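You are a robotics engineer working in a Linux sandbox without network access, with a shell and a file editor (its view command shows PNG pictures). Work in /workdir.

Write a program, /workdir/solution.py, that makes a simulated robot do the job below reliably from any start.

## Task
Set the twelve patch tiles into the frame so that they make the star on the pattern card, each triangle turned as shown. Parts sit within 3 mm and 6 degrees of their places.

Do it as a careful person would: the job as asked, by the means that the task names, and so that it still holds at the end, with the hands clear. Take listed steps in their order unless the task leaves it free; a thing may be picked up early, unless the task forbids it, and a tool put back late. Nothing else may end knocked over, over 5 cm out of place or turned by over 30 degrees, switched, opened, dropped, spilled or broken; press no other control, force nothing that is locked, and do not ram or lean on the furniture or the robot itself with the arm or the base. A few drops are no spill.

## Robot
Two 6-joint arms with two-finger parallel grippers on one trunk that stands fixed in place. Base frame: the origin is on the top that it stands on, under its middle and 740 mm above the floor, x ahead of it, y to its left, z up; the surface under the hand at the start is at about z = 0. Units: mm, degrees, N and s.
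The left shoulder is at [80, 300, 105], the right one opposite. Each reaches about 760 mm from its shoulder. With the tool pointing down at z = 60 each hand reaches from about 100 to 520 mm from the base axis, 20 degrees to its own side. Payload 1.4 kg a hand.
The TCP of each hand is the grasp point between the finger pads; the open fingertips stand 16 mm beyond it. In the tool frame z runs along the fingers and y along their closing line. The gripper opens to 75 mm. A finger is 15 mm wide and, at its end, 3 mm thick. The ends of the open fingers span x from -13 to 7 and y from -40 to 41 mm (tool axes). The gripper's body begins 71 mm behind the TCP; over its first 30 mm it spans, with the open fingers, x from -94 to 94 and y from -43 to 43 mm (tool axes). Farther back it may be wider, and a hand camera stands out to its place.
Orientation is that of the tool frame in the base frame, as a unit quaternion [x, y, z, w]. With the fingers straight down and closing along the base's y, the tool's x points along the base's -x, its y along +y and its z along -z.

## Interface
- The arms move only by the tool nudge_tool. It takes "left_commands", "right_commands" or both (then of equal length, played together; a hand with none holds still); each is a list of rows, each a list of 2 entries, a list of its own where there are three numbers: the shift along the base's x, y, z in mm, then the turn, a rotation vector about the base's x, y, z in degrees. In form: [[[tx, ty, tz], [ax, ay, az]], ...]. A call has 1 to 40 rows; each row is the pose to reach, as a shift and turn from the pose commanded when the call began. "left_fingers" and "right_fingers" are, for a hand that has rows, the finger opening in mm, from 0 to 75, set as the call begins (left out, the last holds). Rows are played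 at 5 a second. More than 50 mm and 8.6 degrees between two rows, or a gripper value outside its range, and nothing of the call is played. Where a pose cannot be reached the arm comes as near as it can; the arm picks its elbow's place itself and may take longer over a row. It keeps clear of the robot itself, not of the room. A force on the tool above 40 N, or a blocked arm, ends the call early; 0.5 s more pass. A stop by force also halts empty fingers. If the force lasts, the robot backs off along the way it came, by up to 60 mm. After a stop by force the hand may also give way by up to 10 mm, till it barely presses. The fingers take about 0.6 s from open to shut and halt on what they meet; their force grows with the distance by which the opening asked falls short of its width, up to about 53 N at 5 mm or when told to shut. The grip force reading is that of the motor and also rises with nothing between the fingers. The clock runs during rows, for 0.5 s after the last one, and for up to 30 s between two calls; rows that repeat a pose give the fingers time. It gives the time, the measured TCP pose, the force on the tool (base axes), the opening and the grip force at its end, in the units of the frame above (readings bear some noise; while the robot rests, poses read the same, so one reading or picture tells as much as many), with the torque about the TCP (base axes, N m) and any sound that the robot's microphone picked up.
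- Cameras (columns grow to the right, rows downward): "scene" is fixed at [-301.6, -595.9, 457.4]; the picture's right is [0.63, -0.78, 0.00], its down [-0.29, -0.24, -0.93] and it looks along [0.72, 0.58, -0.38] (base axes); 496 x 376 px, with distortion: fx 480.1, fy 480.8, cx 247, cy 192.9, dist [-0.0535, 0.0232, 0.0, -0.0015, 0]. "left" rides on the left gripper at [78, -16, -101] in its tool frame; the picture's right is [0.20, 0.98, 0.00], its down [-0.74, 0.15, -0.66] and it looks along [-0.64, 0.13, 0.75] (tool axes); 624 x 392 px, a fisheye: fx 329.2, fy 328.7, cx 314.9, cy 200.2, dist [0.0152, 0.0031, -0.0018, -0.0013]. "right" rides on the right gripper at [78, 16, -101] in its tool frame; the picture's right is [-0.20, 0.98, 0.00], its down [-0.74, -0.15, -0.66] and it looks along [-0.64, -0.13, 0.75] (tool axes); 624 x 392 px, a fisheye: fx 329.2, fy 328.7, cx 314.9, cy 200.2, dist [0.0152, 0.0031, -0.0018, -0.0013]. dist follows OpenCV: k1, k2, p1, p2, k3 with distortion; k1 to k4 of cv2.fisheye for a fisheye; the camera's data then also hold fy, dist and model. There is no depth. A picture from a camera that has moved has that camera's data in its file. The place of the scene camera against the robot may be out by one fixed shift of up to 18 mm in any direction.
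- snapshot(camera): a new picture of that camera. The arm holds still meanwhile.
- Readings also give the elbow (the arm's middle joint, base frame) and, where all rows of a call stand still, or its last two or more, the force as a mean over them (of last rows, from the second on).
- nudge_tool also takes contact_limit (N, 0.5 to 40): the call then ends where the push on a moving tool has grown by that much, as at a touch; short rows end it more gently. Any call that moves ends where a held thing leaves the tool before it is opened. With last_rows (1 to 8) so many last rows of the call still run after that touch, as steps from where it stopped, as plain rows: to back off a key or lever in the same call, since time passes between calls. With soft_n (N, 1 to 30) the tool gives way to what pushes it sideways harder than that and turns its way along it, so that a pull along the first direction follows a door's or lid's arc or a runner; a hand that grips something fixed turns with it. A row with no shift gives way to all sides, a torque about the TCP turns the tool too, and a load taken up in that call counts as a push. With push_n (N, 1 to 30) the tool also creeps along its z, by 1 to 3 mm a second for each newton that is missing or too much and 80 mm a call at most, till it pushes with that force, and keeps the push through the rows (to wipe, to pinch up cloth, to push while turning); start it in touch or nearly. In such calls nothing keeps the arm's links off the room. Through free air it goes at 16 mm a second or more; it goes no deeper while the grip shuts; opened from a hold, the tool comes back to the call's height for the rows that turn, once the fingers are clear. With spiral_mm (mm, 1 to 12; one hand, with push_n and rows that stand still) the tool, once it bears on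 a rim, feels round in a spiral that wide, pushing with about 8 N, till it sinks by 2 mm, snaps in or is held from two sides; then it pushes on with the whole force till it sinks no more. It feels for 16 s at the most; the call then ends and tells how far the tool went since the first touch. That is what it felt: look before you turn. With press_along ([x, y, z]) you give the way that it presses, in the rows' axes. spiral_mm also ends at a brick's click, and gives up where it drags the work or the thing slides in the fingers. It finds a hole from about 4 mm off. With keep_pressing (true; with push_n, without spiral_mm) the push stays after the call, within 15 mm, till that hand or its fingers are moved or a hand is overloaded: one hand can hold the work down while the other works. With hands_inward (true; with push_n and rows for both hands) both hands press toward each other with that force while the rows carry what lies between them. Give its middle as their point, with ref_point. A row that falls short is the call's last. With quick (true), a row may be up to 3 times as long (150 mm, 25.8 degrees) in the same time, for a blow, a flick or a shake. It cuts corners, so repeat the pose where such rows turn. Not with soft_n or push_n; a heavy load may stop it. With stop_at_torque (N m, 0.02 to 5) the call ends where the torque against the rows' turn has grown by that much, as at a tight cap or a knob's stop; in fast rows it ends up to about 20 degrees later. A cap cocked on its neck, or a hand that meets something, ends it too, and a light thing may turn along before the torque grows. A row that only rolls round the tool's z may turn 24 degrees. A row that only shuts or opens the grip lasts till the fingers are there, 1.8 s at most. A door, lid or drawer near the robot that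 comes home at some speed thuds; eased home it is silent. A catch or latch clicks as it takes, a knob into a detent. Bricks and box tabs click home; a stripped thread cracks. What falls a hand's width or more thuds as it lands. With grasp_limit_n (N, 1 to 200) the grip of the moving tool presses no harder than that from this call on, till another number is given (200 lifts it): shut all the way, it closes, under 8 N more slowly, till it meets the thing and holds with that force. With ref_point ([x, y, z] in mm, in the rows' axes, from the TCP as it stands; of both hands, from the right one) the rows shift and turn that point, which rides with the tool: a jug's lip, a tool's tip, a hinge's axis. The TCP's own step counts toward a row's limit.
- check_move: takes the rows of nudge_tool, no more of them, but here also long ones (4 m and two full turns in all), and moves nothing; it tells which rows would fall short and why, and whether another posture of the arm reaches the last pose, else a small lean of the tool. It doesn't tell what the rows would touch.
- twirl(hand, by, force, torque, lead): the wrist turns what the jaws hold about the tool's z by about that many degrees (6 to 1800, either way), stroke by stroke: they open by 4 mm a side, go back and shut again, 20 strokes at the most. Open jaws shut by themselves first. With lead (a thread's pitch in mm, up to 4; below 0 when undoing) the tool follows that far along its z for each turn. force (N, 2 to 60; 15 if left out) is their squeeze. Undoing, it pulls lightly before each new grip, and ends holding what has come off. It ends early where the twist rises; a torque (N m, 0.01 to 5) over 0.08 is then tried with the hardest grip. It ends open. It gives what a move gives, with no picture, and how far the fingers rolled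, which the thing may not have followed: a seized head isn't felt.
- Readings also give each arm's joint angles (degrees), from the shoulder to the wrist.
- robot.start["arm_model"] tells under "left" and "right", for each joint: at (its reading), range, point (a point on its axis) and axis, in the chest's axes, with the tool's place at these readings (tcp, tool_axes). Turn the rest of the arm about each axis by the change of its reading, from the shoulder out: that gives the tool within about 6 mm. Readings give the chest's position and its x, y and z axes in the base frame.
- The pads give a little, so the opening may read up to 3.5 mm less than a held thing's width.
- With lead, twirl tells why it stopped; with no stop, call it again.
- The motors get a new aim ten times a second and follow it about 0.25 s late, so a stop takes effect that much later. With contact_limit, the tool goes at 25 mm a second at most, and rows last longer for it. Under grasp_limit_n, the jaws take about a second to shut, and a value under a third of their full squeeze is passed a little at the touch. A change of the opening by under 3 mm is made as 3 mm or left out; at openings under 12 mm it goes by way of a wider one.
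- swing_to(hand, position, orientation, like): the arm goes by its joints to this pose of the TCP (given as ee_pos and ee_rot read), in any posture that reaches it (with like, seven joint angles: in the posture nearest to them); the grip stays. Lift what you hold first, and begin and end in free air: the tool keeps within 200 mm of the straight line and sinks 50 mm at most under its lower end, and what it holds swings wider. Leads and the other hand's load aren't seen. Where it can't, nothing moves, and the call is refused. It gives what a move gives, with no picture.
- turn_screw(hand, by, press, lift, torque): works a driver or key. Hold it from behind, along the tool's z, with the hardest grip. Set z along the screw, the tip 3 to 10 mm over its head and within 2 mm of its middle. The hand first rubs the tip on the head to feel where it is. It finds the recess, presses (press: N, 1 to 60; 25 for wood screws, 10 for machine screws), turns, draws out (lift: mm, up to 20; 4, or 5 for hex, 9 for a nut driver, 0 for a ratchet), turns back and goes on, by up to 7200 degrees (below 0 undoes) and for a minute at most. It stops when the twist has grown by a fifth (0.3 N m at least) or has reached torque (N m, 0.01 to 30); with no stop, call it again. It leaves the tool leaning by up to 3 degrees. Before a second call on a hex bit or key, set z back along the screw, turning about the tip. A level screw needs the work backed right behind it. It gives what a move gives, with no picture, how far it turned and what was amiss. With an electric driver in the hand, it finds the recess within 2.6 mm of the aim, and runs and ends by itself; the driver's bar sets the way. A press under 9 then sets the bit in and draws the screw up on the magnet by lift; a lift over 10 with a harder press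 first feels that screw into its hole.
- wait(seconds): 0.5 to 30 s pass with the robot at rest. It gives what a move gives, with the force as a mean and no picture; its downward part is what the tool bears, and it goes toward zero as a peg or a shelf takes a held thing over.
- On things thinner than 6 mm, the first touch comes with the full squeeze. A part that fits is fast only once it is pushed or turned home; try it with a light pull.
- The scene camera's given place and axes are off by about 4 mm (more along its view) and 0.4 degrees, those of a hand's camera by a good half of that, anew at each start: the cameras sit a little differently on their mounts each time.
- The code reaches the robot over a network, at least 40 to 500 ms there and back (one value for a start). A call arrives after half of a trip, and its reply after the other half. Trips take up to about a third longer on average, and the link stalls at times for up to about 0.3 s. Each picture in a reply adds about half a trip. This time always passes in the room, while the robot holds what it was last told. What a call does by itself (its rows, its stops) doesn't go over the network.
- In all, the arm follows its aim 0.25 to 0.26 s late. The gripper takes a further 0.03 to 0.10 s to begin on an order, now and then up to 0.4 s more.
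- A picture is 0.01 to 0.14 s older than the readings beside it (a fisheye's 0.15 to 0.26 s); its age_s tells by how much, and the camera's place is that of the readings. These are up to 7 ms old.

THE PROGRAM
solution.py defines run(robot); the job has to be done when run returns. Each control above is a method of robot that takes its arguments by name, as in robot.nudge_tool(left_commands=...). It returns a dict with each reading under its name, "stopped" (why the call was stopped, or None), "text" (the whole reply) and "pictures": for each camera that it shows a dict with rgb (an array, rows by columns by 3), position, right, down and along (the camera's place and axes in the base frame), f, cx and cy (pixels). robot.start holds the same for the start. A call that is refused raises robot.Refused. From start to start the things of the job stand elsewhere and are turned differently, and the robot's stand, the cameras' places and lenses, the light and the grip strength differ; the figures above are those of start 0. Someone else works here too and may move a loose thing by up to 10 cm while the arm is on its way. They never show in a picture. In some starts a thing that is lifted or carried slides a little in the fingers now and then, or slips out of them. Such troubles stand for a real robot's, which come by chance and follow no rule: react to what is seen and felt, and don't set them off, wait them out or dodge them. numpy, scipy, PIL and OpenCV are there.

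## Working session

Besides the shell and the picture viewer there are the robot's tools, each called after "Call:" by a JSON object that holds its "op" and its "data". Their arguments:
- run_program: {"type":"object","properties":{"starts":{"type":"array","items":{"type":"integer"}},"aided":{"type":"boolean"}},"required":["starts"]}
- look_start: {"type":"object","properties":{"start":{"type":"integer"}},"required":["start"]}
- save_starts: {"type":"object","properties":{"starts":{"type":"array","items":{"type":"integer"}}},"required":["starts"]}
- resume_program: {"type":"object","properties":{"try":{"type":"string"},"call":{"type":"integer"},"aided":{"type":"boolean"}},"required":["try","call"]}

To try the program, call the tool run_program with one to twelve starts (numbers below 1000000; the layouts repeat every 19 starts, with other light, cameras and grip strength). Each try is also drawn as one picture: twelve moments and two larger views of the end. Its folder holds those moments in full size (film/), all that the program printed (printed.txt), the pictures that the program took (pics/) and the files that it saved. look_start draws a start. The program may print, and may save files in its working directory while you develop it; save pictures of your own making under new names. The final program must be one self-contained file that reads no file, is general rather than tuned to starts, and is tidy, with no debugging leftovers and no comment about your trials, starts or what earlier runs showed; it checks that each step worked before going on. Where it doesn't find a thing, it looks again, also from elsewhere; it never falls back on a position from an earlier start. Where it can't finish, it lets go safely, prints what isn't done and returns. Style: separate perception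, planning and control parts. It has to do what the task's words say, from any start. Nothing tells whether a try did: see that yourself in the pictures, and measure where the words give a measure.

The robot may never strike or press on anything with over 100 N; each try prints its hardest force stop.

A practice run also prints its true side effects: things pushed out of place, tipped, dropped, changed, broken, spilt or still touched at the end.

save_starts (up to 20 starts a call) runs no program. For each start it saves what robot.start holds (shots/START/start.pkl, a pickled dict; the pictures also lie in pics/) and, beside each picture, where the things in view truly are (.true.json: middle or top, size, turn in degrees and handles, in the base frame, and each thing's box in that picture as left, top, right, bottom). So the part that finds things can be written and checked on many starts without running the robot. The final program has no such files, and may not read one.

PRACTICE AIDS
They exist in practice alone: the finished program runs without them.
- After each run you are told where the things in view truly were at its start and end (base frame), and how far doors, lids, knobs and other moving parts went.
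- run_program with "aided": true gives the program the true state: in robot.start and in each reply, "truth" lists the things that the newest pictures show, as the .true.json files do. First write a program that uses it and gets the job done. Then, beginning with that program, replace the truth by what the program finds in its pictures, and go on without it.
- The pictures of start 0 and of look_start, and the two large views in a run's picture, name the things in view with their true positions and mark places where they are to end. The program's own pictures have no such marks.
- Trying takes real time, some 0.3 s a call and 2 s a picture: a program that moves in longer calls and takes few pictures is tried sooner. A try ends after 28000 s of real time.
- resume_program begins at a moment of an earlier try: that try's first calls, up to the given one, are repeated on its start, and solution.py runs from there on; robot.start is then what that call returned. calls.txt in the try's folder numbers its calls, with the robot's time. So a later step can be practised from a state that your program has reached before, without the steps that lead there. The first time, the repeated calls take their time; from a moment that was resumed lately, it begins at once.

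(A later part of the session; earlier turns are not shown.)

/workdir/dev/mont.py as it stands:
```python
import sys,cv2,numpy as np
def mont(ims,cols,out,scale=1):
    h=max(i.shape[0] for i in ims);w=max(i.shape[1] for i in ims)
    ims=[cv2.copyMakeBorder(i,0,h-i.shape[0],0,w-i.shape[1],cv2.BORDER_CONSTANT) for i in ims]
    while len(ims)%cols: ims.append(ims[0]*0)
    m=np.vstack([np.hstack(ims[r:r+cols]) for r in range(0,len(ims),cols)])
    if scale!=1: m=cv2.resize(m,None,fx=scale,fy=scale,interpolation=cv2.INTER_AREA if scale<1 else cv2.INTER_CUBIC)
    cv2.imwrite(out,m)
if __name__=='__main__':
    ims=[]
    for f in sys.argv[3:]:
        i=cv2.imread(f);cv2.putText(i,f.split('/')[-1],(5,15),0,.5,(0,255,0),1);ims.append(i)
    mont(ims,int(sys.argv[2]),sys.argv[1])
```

View /workdir/runs/005_start0/film.png

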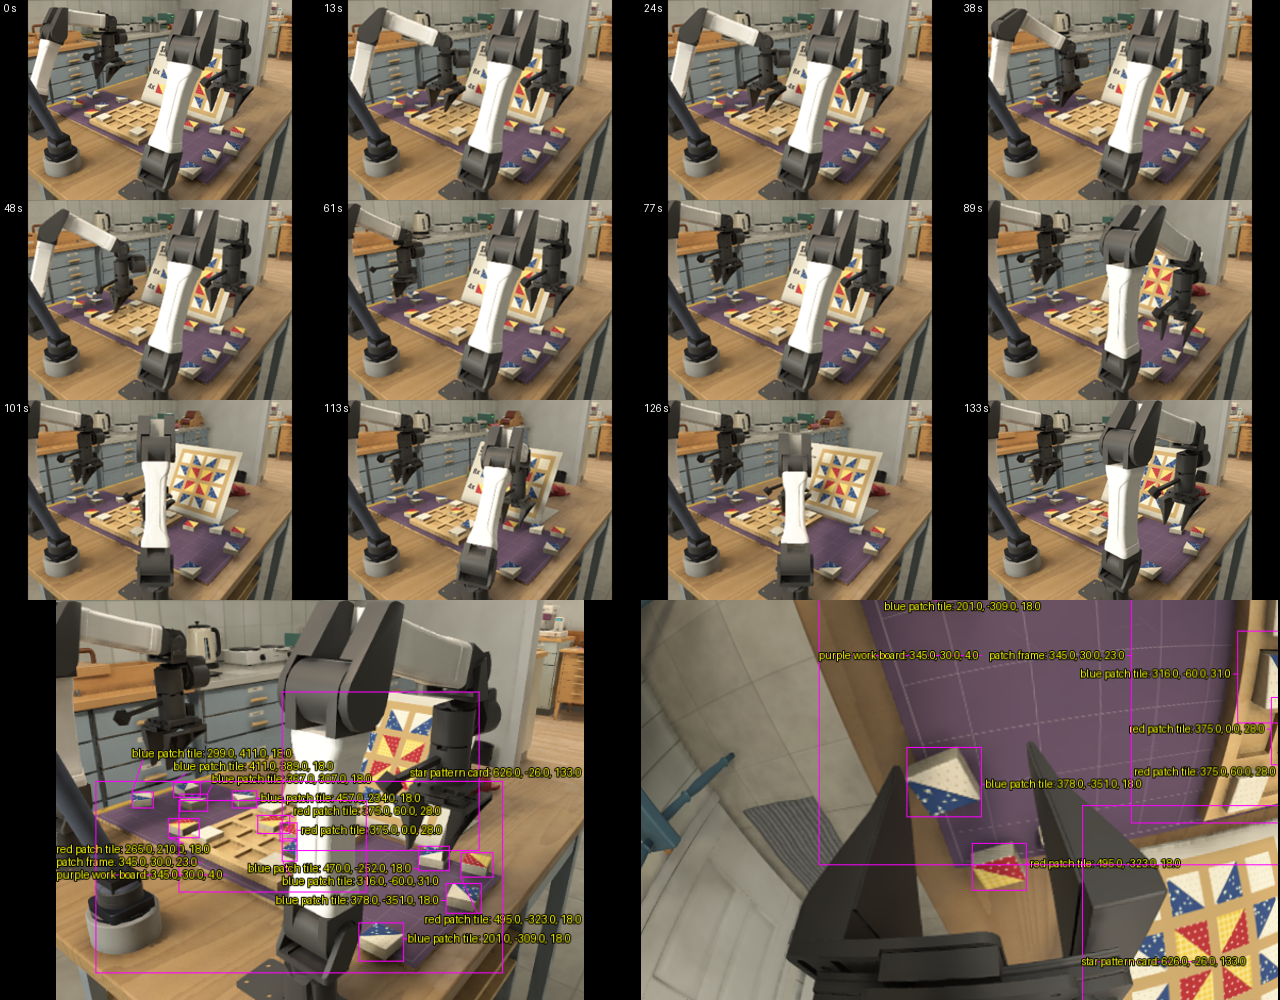

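```bash
cd /workdir && P=runs/005_start0/pics; python3 dev/mont.py /tmp/m0.png 3 $P/{045,047,052,073,075,078,080,082,089,092}_left.png $P/{110,115,117,124,126}_right.png;  python3 - <<'E'
import cv2,numpy as np
P='/workdir/runs/005_start0/pics/'
a=[cv2.imread(P+f)[110:310,210:420] for f in('082_left.png','089_left.png','117_right.png','124_right.png')]
cv2.imwrite('/tmp/m1.png',cv2.resize(np.vstack([np.hstack(a[:2]),np.hstack(a[2:])]),None,fx=3.5,fy=3.5,interpolation=cv2.INTER_CUBIC))
E
```

```text
(no output)
```

View /tmp/m0.png

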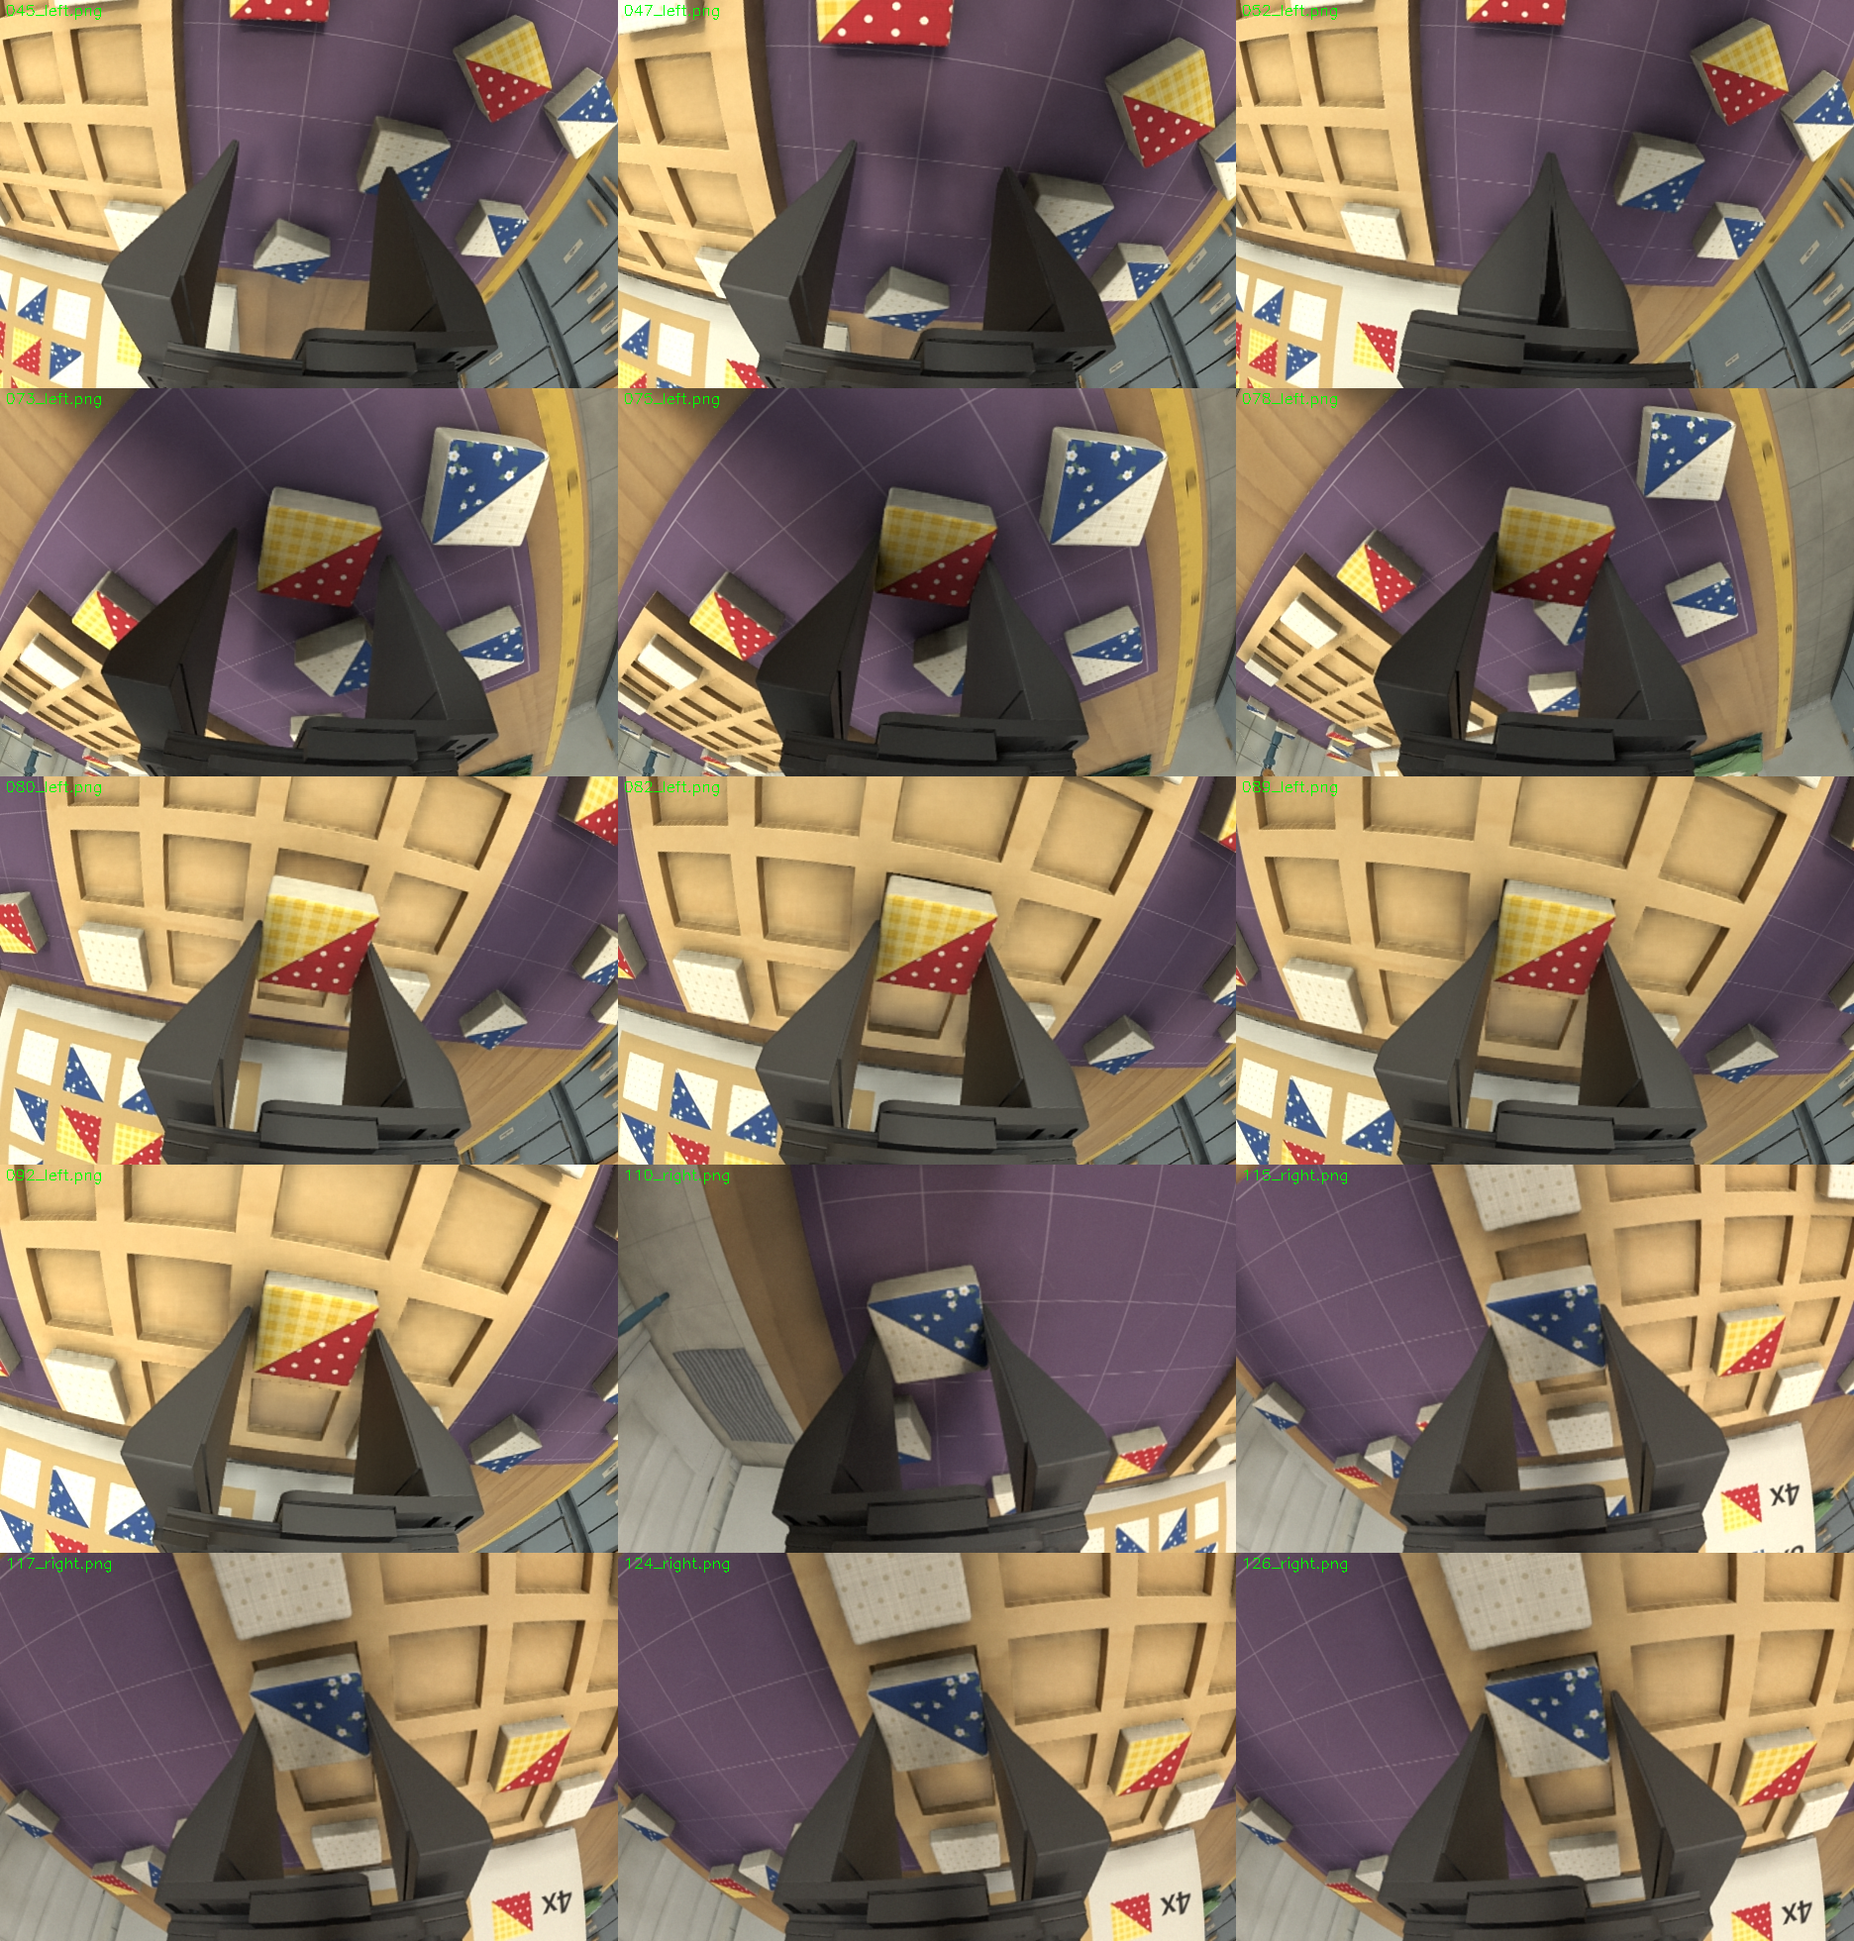

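View /tmp/m1.png

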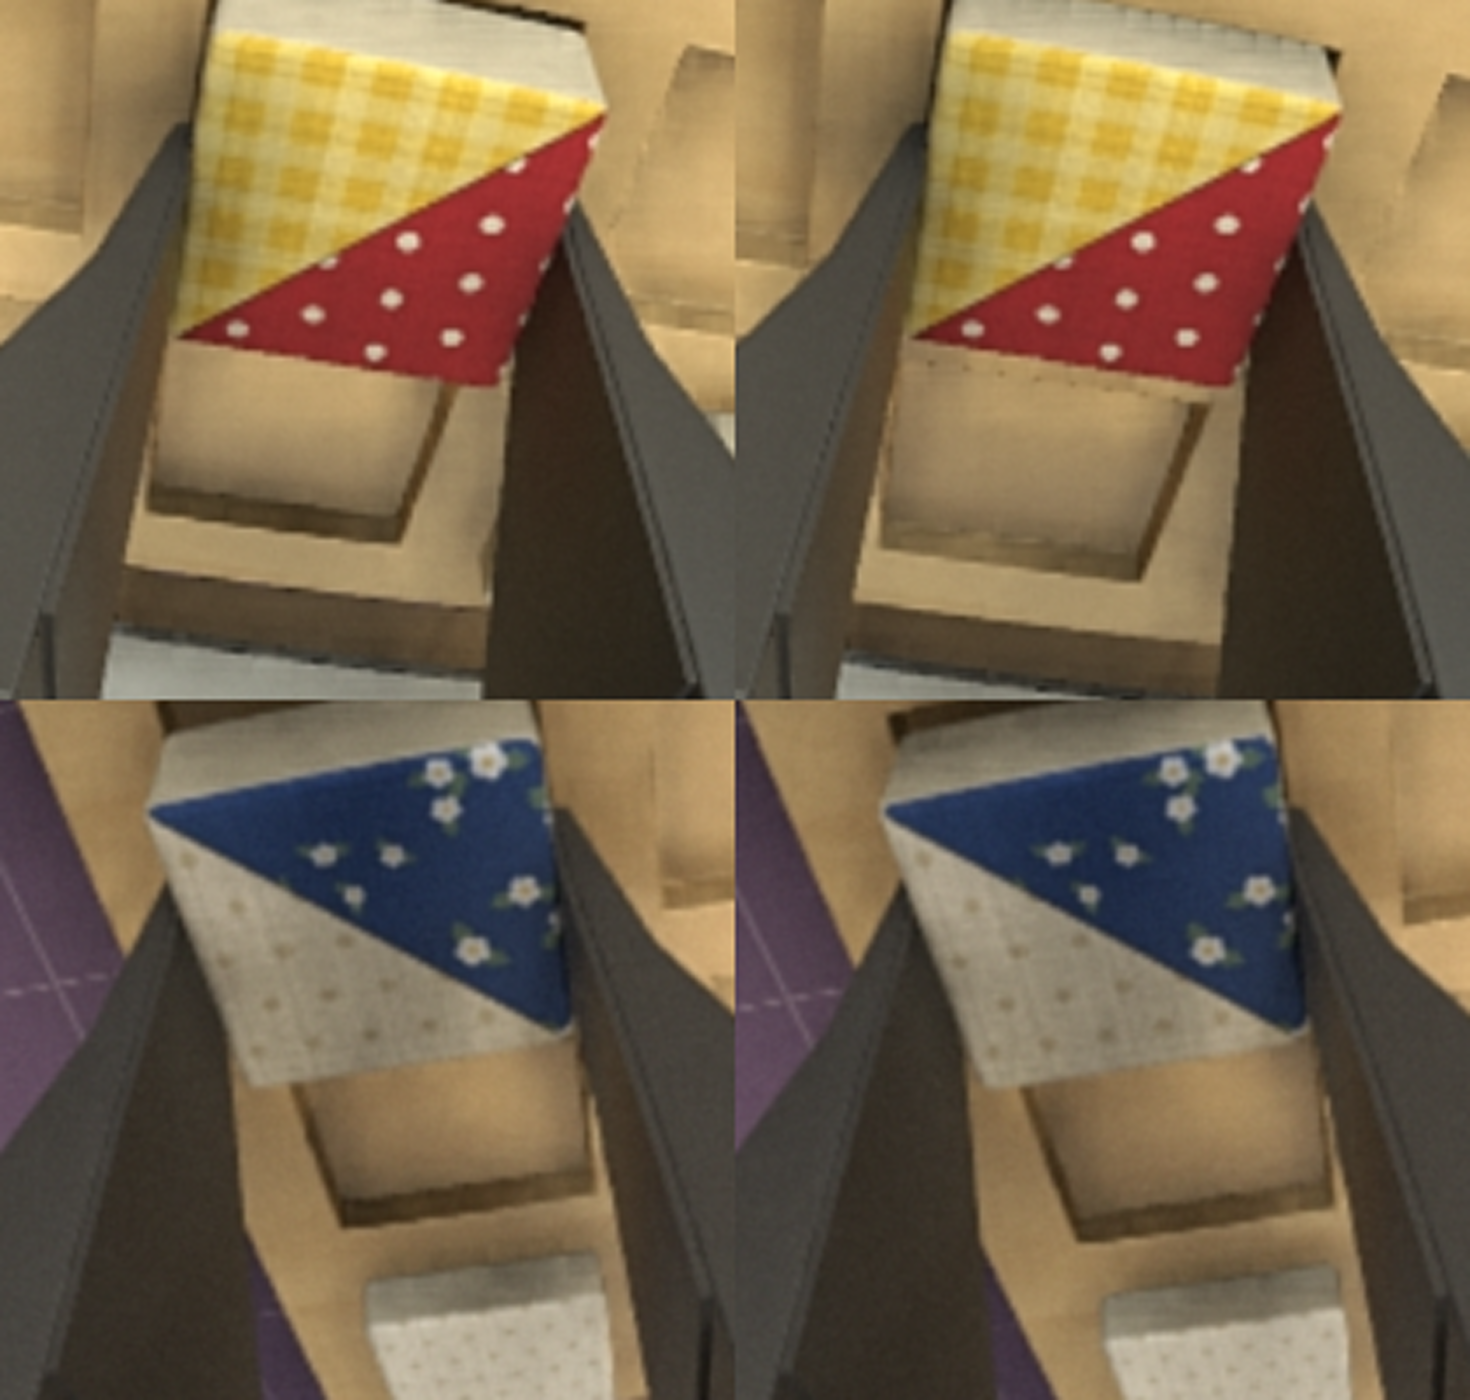

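```bash
cd /workdir && ls -la . src dev runs && cat src/a_geometry.py src/b_view.py
```

```text
.:
total 68
drwxr-xr-x  9 agent agent  4096 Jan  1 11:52 .
drwxr-xr-x 22 root  root   4096 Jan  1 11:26 ..
drwxr-xr-x  2 agent agent  4096 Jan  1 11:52 __pycache__
drwxr-xr-x  2 agent agent  4096 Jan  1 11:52 dev
drwxr-xr-x  2 agent agent  4096 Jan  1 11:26 pics
drwxr-xr-x  6 agent agent  4096 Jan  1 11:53 runs
drwxr-xr-x 21 agent agent  4096 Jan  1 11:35 shots
-rw-r--r--  1 agent agent 28966 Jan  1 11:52 solution.py
drwxr-xr-x  2 agent agent  4096 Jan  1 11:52 src
drwxr-xr-x  3 agent agent  4096 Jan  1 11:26 start0

dev:
total 228
drwxr-xr-x 2 agent agent   4096 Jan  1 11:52 .
drwxr-xr-x 9 agent agent   4096 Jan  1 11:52 ..
-rw-r--r-- 1 agent agent   1603 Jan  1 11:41 arm0.py
-rwxr-xr-x 1 agent agent    328 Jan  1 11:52 build.sh
-rw-r--r-- 1 agent agent   1351 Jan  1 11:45 cam.py
-rw-r--r-- 1 agent agent   2535 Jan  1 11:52 e3.py
-rw-r--r-- 1 agent agent   3548 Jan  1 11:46 fit0.py
-rw-r--r-- 1 agent agent   1737 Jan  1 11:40 kin.py
-rw-r--r-- 1 agent agent    949 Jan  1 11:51 load.py
-rw-r--r-- 1 agent agent    682 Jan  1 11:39 mont.py
-rw-r--r-- 1 agent agent 174147 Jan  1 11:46 poses0.pkl
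-rw-r--r-- 1 agent agent    968 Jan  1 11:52 rec.py
-rw-r--r-- 1 agent agent   1972 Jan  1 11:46 t1.py
-rw-r--r-- 1 agent agent   1718 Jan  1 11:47 t2.py
-rw-r--r-- 1 agent agent   1971 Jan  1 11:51 t3.py

runs:
total 24
drwxr-xr-x 6 agent agent 4096 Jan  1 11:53 .
drwxr-xr-x 9 agent agent 4096 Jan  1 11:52 ..
drwxr-xr-x 3 agent agent 4096 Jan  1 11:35 002_start1
drwxr-xr-x 4 agent agent 4096 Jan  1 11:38 003_start0
drwxr-xr-x 4 agent agent 4096 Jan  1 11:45 004_start0
drwxr-xr-x 4 agent agent 4096 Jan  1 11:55 005_start0

src:
total 44
drwxr-xr-x 2 agent agent 4096 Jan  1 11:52 .
drwxr-xr-x 9 agent agent 4096 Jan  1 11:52 ..
-rw-r--r-- 1 agent agent 6059 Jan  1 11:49 a_geometry.py
-rw-r--r-- 1 agent agent 8655 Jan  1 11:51 b_view.py
-rw-r--r-- 1 agent agent 5388 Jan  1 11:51 c_calibration.py
-rw-r--r-- 1 agent agent 2032 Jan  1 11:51 d_frame.py
-rw-r--r-- 1 agent agent 3329 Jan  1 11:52 m_hand.py
"""Sets twelve patch tiles into their frame as the pattern card shows.

Parts: geometry and kinematics, perception, planning, control, and the job.
Lengths are in mm, angles in degrees and forces in N.
"""
import itertools
from dataclasses import dataclass, field

import cv2
import numpy as np
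from scipy.optimize import linear_sum_assignment
from scipy.spatial.transform import Rotation

# =============================================================================
# Geometry and kinematics
# =============================================================================

BOARD_Z = 8.0           # top of the work board
TILE = 45.0             # side of a tile
TILE_HEIGHT = 19.0
PRINT = 44.5            # side of the printed square on a tile
FRAME = 260.0           # side of the frame
PITCH = 60.0            # from pocket to pocket
POCKET = 46.5           # side of a pocket
RIM = 16.0              # top of the frame above its foot
FLOOR = 10.0            # floor of a pocket above the frame's foot
FINGER_TIP = 16.0       # fingertips beyond the TCP

X, Y, Z = np.eye(3)
SIDES = np.array([X, Y, -X, -Y])
TOOL_DOWN = np.diag([-1.0, 1.0, -1.0])
CORNERS = [(i, j) for i in (0, 3) for j in (0, 3)]
CELLS = [c for c in itertools.product(range(4), repeat=2) if c not in CORNERS]


def turn(vector):
    """Rotation matrices for rotation vectors."""
    vector = np.asarray(vector, float)
    matrix = Rotation.from_rotvec(vector.reshape(-1, 3), degrees=True).as_matrix()
    return matrix.reshape(vector.shape[:-1] + (3, 3))


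def turn_vector(matrix):
    """Rotation vectors for rotation matrices."""
    vector = Rotation.from_matrix(matrix.reshape(-1, 3, 3)).as_rotvec(degrees=True)
    return vector.reshape(matrix.shape[:-2] + (3,))


def wrap(angle, period=360.0):
    return (angle + period / 2) % period - period / 2


def norm(vectors):
    return np.linalg.norm(vectors, axis=-1)


def unit(vectors):
    return vectors / np.maximum(norm(vectors), 1e-9)[..., None]


class Pose:
    """A rigid transform: position p and rotation matrix R."""

    def __init__(self, p=(0, 0, 0), R=np.eye(3)):
        self.p, self.R = np.array(p, float), np.array(R, float)

    @staticmethod
    def level(p, yaw):
        return Pose(p, turn(yaw * Z))

    def __matmul__(self, other):
        return Pose(self.place(other.p), self.R @ other.R)

    def inverse(self):
        return Pose(-self.p @ self.R, self.R.T)

    def place(self, points):
        """From this pose's own axes to the outer ones."""
        return np.asarray(points) @ self.R.T + self.p

    def local(self, points):
        """From the outer axes to this pose's own."""
        return (np.asarray(points) - self.p) @ self.R

    def shifted(self, shift):
        return Pose(self.p + shift, self.R)

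    def moved(self, twist):
        """Shifted by twist[:3] and turned about its own origin by twist[3:]."""
        return Pose(self.p + twist[:3], turn(twist[3:]) @ self.R)

    def minus(self, other):
        """The twist that moves `other` here."""
        return np.r_[self.p - other.p, turn_vector(self.R @ other.R.T)]

    @property
    def yaw(self):
        return np.degrees(np.arctan2(self.R[1, 0] - self.R[0, 1], self.R[0, 0] + self.R[1, 1]))

    @property
    def tilt(self):
        return np.degrees(np.arccos(np.clip(self.R[2, 2], -1, 1)))


def cell_centre(cell, height=0.0):
    return np.array([(cell[0] - 1.5) * PITCH, (cell[1] - 1.5) * PITCH, height])


class Kinematics:
    """One arm's joints as the robot describes them; works on whole batches."""

    def __init__(self, start, side):
        model, chest = start["arm_model"][side], np.array(start["chest position"])
        self.used = norm(np.array(model["axis"])) > 0.5
        self.home = np.array(model["at"])[self.used]
        self.limits = np.array(model["range"])[self.used]
        self.points = np.array(model["point"])[self.used] + chest
        self.axes = unit(np.array(model["axis"])[self.used])
        self.tool = Pose(model["tcp"] + chest, turn(turn_vector(np.array(model["tool_axes"]).T)))

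    def chain(self, q):
        """The tool's position and rotation, and each joint's point and axis."""
        turns = turn((q - self.home)[..., None] * self.axes)
        R, shift = np.broadcast_to(np.eye(3), q.shape[:-1] + (3, 3)), np.zeros(q.shape[:-1] + (3,))
        points, axes = [], []
        for j, point in enumerate(self.points):
            points.append(R @ point + shift)
            axes.append(R @ self.axes[j])
            R = R @ turns[..., j, :, :]
            shift = points[-1] - R @ point
        return R @ self.tool.p + shift, R @ self.tool.R, np.stack(points, -2), np.stack(axes, -2)

    def pose(self, q):
        return Pose(*self.chain(q)[:2])

    @staticmethod
    def jacobian(p, points, axes):
        """Twist at p for each degree of each joint."""
        shifts = np.radians(np.cross(axes, p[..., None, :] - points))
        return np.concatenate([shifts, axes], -1).swapaxes(-1, -2)

    def solve(self, poses):
        """Joint angles for each pose; NaN where the arm is too short."""
        p, R = np.array([a.p for a in poses]), np.array([a.R for a in poses])
        q = np.tile(self.home, (len(poses), 1))
        weight = np.array([1, 1, 1, 3, 3, 3.0])
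        for _ in range(30):
            at_p, at_R, points, axes = self.chain(q)
            miss = np.concatenate([p - at_p, turn_vector(R @ at_R.swapaxes(1, 2))], 1) * weight
            if norm(miss).max() < 0.01:
                break
            J = self.jacobian(at_p, points, axes) * weight[:, None]
            Jt = J.swapaxes(1, 2)
            step = np.linalg.solve(Jt @ J + 0.01 * np.eye(6), Jt @ miss[..., None])[..., 0]
            q = q + step / np.maximum(np.abs(step).max(1, keepdims=True) / 20, 1)
        q[norm(miss) > 0.2] = np.nan
        return wrap(q)

    def margin(self, q):
        """How far the joints stay from their nearest end."""
        room = np.minimum(q - self.limits[:, 0], self.limits[:, 1] - q).min(-1)
        return np.where(np.isnan(room), -90.0, room)


# =============================================================================
# Perception: pictures and edge fitting
# =============================================================================

# Outline of the two open fingers in the left tool's axes; the right hand is its mirror image.
FINGER_OUTLINES = (
    (-1, [(9, -39, 10), (4.5, -37.5, 14), (-48, -37.5, -51), (-16, -52, -72), (23, -52, -70),
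          (23.5, -52, -64), (13, -43, -17)]),
    (1, [(5.5, 39, 18.5), (-4, 37.5, 16), (-45, 37.5, -37), (14, 52, -73), (14, 52, -55), (8, 45, -18.5)]),
)
BODY_ROW = 0.83         # below this share of its height a hand picture shows the gripper's body

# Colour differences that rise across the different kinds of edge.
BRIGHTER = np.array([1, 1, 1]) / 3
BLUER = np.array([-1.0, 0, 1])
REDDER = np.array([1.0, -1, 0])
YELLOWER = np.array([0, 1.0, -1])


def sample(image, pixels):
    """Bilinear values of an image at pixel positions of any shape."""
    flat = pixels.reshape(-1, 2).astype(np.float32)
    grid = np.resize(flat, (len(flat) // 1024 + 1, 1024, 2))
    values = cv2.remap(image, grid, None, cv2.INTER_LINEAR, borderMode=cv2.BORDER_REPLICATE)
    channels = image.shape[2:]
    return values.reshape((-1,) + channels)[:len(flat)].reshape(pixels.shape[:-1] + channels)


class View:
    """A picture of a hand's fisheye camera, and which of its pixels the gripper hides."""

    def __init__(self, picture, mount, opening):
        self.rgb = picture["rgb"].astype(np.float32)
        self.focal = np.array([picture["f"], picture["fy"]])
        self.centre = np.array([picture["cx"], picture["cy"]])
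        self.bend = np.r_[np.array(picture["dist"])[::-1], 1.0]
        self.size = np.array(self.rgb.shape[1::-1])
        self.hidden = self._gripper_mask(mount, opening)

    def _gripper_mask(self, mount, opening):
        mask = np.zeros(self.rgb.shape[:2], np.uint8)
        mirror = np.array([1, -np.sign(mount.p[1]), 1])
        steps = np.linspace(0, 1, 6)[:, None, None]
        for side, outline in FINGER_OUTLINES:
            corners = (np.array(outline) - side * Y * (75 - opening) / 2) * mirror
            points = (corners + steps * (np.roll(corners, -1, 0) - corners)).swapaxes(0, 1)
            cv2.fillPoly(mask, [self.project(mount.local(points.reshape(-1, 3))).astype(np.int32)], 1)
        columns = (self.size[0] * np.array([0.15, 0.85])).astype(int)
        mask[int(BODY_ROW * self.size[1]):, columns[0]:columns[1]] = 1
        mask = cv2.dilate(mask, cv2.getStructuringElement(cv2.MORPH_ELLIPSE, (11, 11)))
        mask[:2] = mask[-2:] = mask[:, :2] = mask[:, -2:] = 1
        return mask

    def project(self, points):
        """Pixels of points given in the camera's axes."""
        radius = np.maximum(norm(points[..., :2]), 1e-9)
        angle = np.minimum(np.arctan2(radius, points[..., 2]), 1.5)
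        bent = angle * np.polyval(self.bend, angle ** 2)
        return points[..., :2] * (bent / radius)[..., None] * self.focal + self.centre

    def rays(self, pixels):
        """Unit rays of pixels, in the camera's axes."""
        flat = (np.asarray(pixels, float) - self.centre) / self.focal
        angle = bent = np.maximum(norm(flat), 1e-9)
        for _ in range(4):
            angle = bent / np.polyval(self.bend, angle ** 2)
        return np.concatenate([flat * (np.sin(angle) / bent)[..., None], np.cos(angle)[..., None]], -1)

    def shows(self, pixels):
        return sample(self.hidden, pixels) == 0


@dataclass
class Edges:
    """Points on a thing's edges, in its own axes."""
    points: np.ndarray
    along: np.ndarray       # the edge's direction
    across: np.ndarray      # the way in which `rise` is expected
    rise: np.ndarray        # the colour difference that rises across the edge
    weight: np.ndarray

    @staticmethod
    def line(middle, along, half, count, across, rise, weight=1.0):
        points = middle + np.linspace(-half, half, count)[:, None] * along
        return Edges(points, *(np.tile(v, (count, 1)) for v in (along, across, rise)), np.full(count, weight))

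    @staticmethod
    def join(parts):
        return Edges(*(np.concatenate(values) for values in zip(*(vars(p).values() for p in parts))))

    def where(self, chosen):
        return Edges(*(values[chosen] for values in vars(self).values()))

    def placed(self, pose):
        return Edges(pose.place(self.points), self.along @ pose.R.T, self.across @ pose.R.T, self.rise, self.weight)


def behind_tiles(points, eye, tiles):
    """Which points a tile hides from the eye."""
    hidden = np.zeros(len(points), bool)
    half = np.array([TILE, TILE, TILE_HEIGHT]) / 2 + 0.8
    for tile in tiles:
        start = tile.local(eye) + Z * TILE_HEIGHT / 2
        way = tile.local(points) + Z * TILE_HEIGHT / 2 - start
        way[np.abs(way) < 1e-9] = 1e-9
        ends = np.stack([(-half - start) / way, (half - start) / way])
        enter, leave = ends.min(0).max(1), ends.max(0).min(1)
        hidden |= (enter < leave) & (enter < 1 - 6 / norm(way))
    return hidden


def find_edges(view, edges, reach):
    """Looks up to `reach` pixels to either side of edges given in the camera's axes.

    Returns the pixel found for each point, the normal in the picture, whether the
    point is in sight and whether an edge was found there.
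    """
    pixels = view.project(edges.points)
    along = unit(view.project(edges.points + 0.5 * edges.along) - pixels)
    normal = np.stack([-along[:, 1], along[:, 0]], 1)
    normal *= np.sign(((view.project(edges.points + 0.5 * edges.across) - pixels) * normal).sum(1))[:, None]
    stride = 0.5 if reach < 10 else 1.0
    steps = np.arange(-reach - 1.5, reach + 1.51, stride)
    line = pixels[:, None] + steps[:, None] * normal[:, None]
    colours = sum(sample(view.rgb, line + k * along[:, None]) for k in (-1.5, 0, 1.5)) / 3
    value = (colours * edges.rise[:, None]).sum(2) / (colours.mean((1, 2))[:, None] + 15)
    shown = view.shows(line)
    slope = (value[:, 3:] - value[:, :-3]) * (shown[:, 3:] & shown[:, :-3])
    offsets = (steps[3:] + steps[:-3]) / 2
    peak = (slope[:, 1:-1] >= slope[:, :-2]) & (slope[:, 1:-1] > slope[:, 2:])
    score = slope[:, 1:-1] * peak * np.exp(-0.5 * (offsets[1:-1] / reach) ** 2)
    best, rows = score.argmax(1) + 1, np.arange(len(pixels))
    before, top, after = slope[rows, best - 1], slope[rows, best], slope[rows, best + 1]
    offset = offsets[best] + stride * np.clip((after - before) / np.maximum(2 * (2 * top - before - after), 1e-6), -1, 1)
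    in_sight = view.shows(pixels)
    return pixels + offset[:, None] * normal, normal, in_sight, in_sight & (score.max(1) > 0.03)


@dataclass
class Fit:
    """A thing's pose in the camera's axes, as its edges tell it."""
    pose: Pose
    information: np.ndarray     # of the edges alone, about a twist of the pose
    matched: int                # edge points that lie where the pose puts them
    share: float                # the same as a share of those in sight


def fit_edges(view, model, start, prior, covariance, reaches):
    """Fits a pose, in the camera's axes, to the picture, searching ever more narrowly.

    `model(pose, reach)` gives the edges to look for; `prior` and `covariance` tell
    where the thing is expected.
    """
    pose, stiffness = start, np.linalg.inv(covariance)
    for reach in reaches:
        edges = model(pose, reach)
        target, normal, in_sight, found = find_edges(view, edges.placed(pose), reach)
        points, target, normal = edges.points[found], target[found], normal[found]
        if len(points) < 10:
            return Fit(pose, np.zeros((6, 6)), 0, 0.0)
        for scale in reach * np.array([0.6, 0.4, 0.25, 0.25]):
            at = pose.place(points)
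            pixels = view.project(at)
            miss = ((pixels - target) * normal).sum(1)
            slope = np.stack([((view.project(at + 0.1 * axis) - pixels) * normal).sum(1) / 0.1 for axis in (X, Y, Z)], 1)
            J = np.hstack([slope, np.radians(np.cross(at - pose.p, slope))])
            weight = edges.weight[found] / (1 + (miss / scale) ** 2) / (1.5 * scale) ** 2
            information = (J.T * weight) @ J
            pull = (J.T * weight) @ miss + stiffness @ pose.minus(prior)
            pose = pose.moved(-np.linalg.solve(information + stiffness, pull))
    matched = int((np.abs(miss) < 1.0).sum())
    return Fit(pose, information, matched, matched / max(in_sight.sum(), 1))


def spread(axes, shifts, turns):
    """Covariance of a twist with these deviations along and about the given axes."""
    both = np.kron(np.eye(2), axes)
    return (both * np.r_[shifts, turns] ** 2) @ both.T
```

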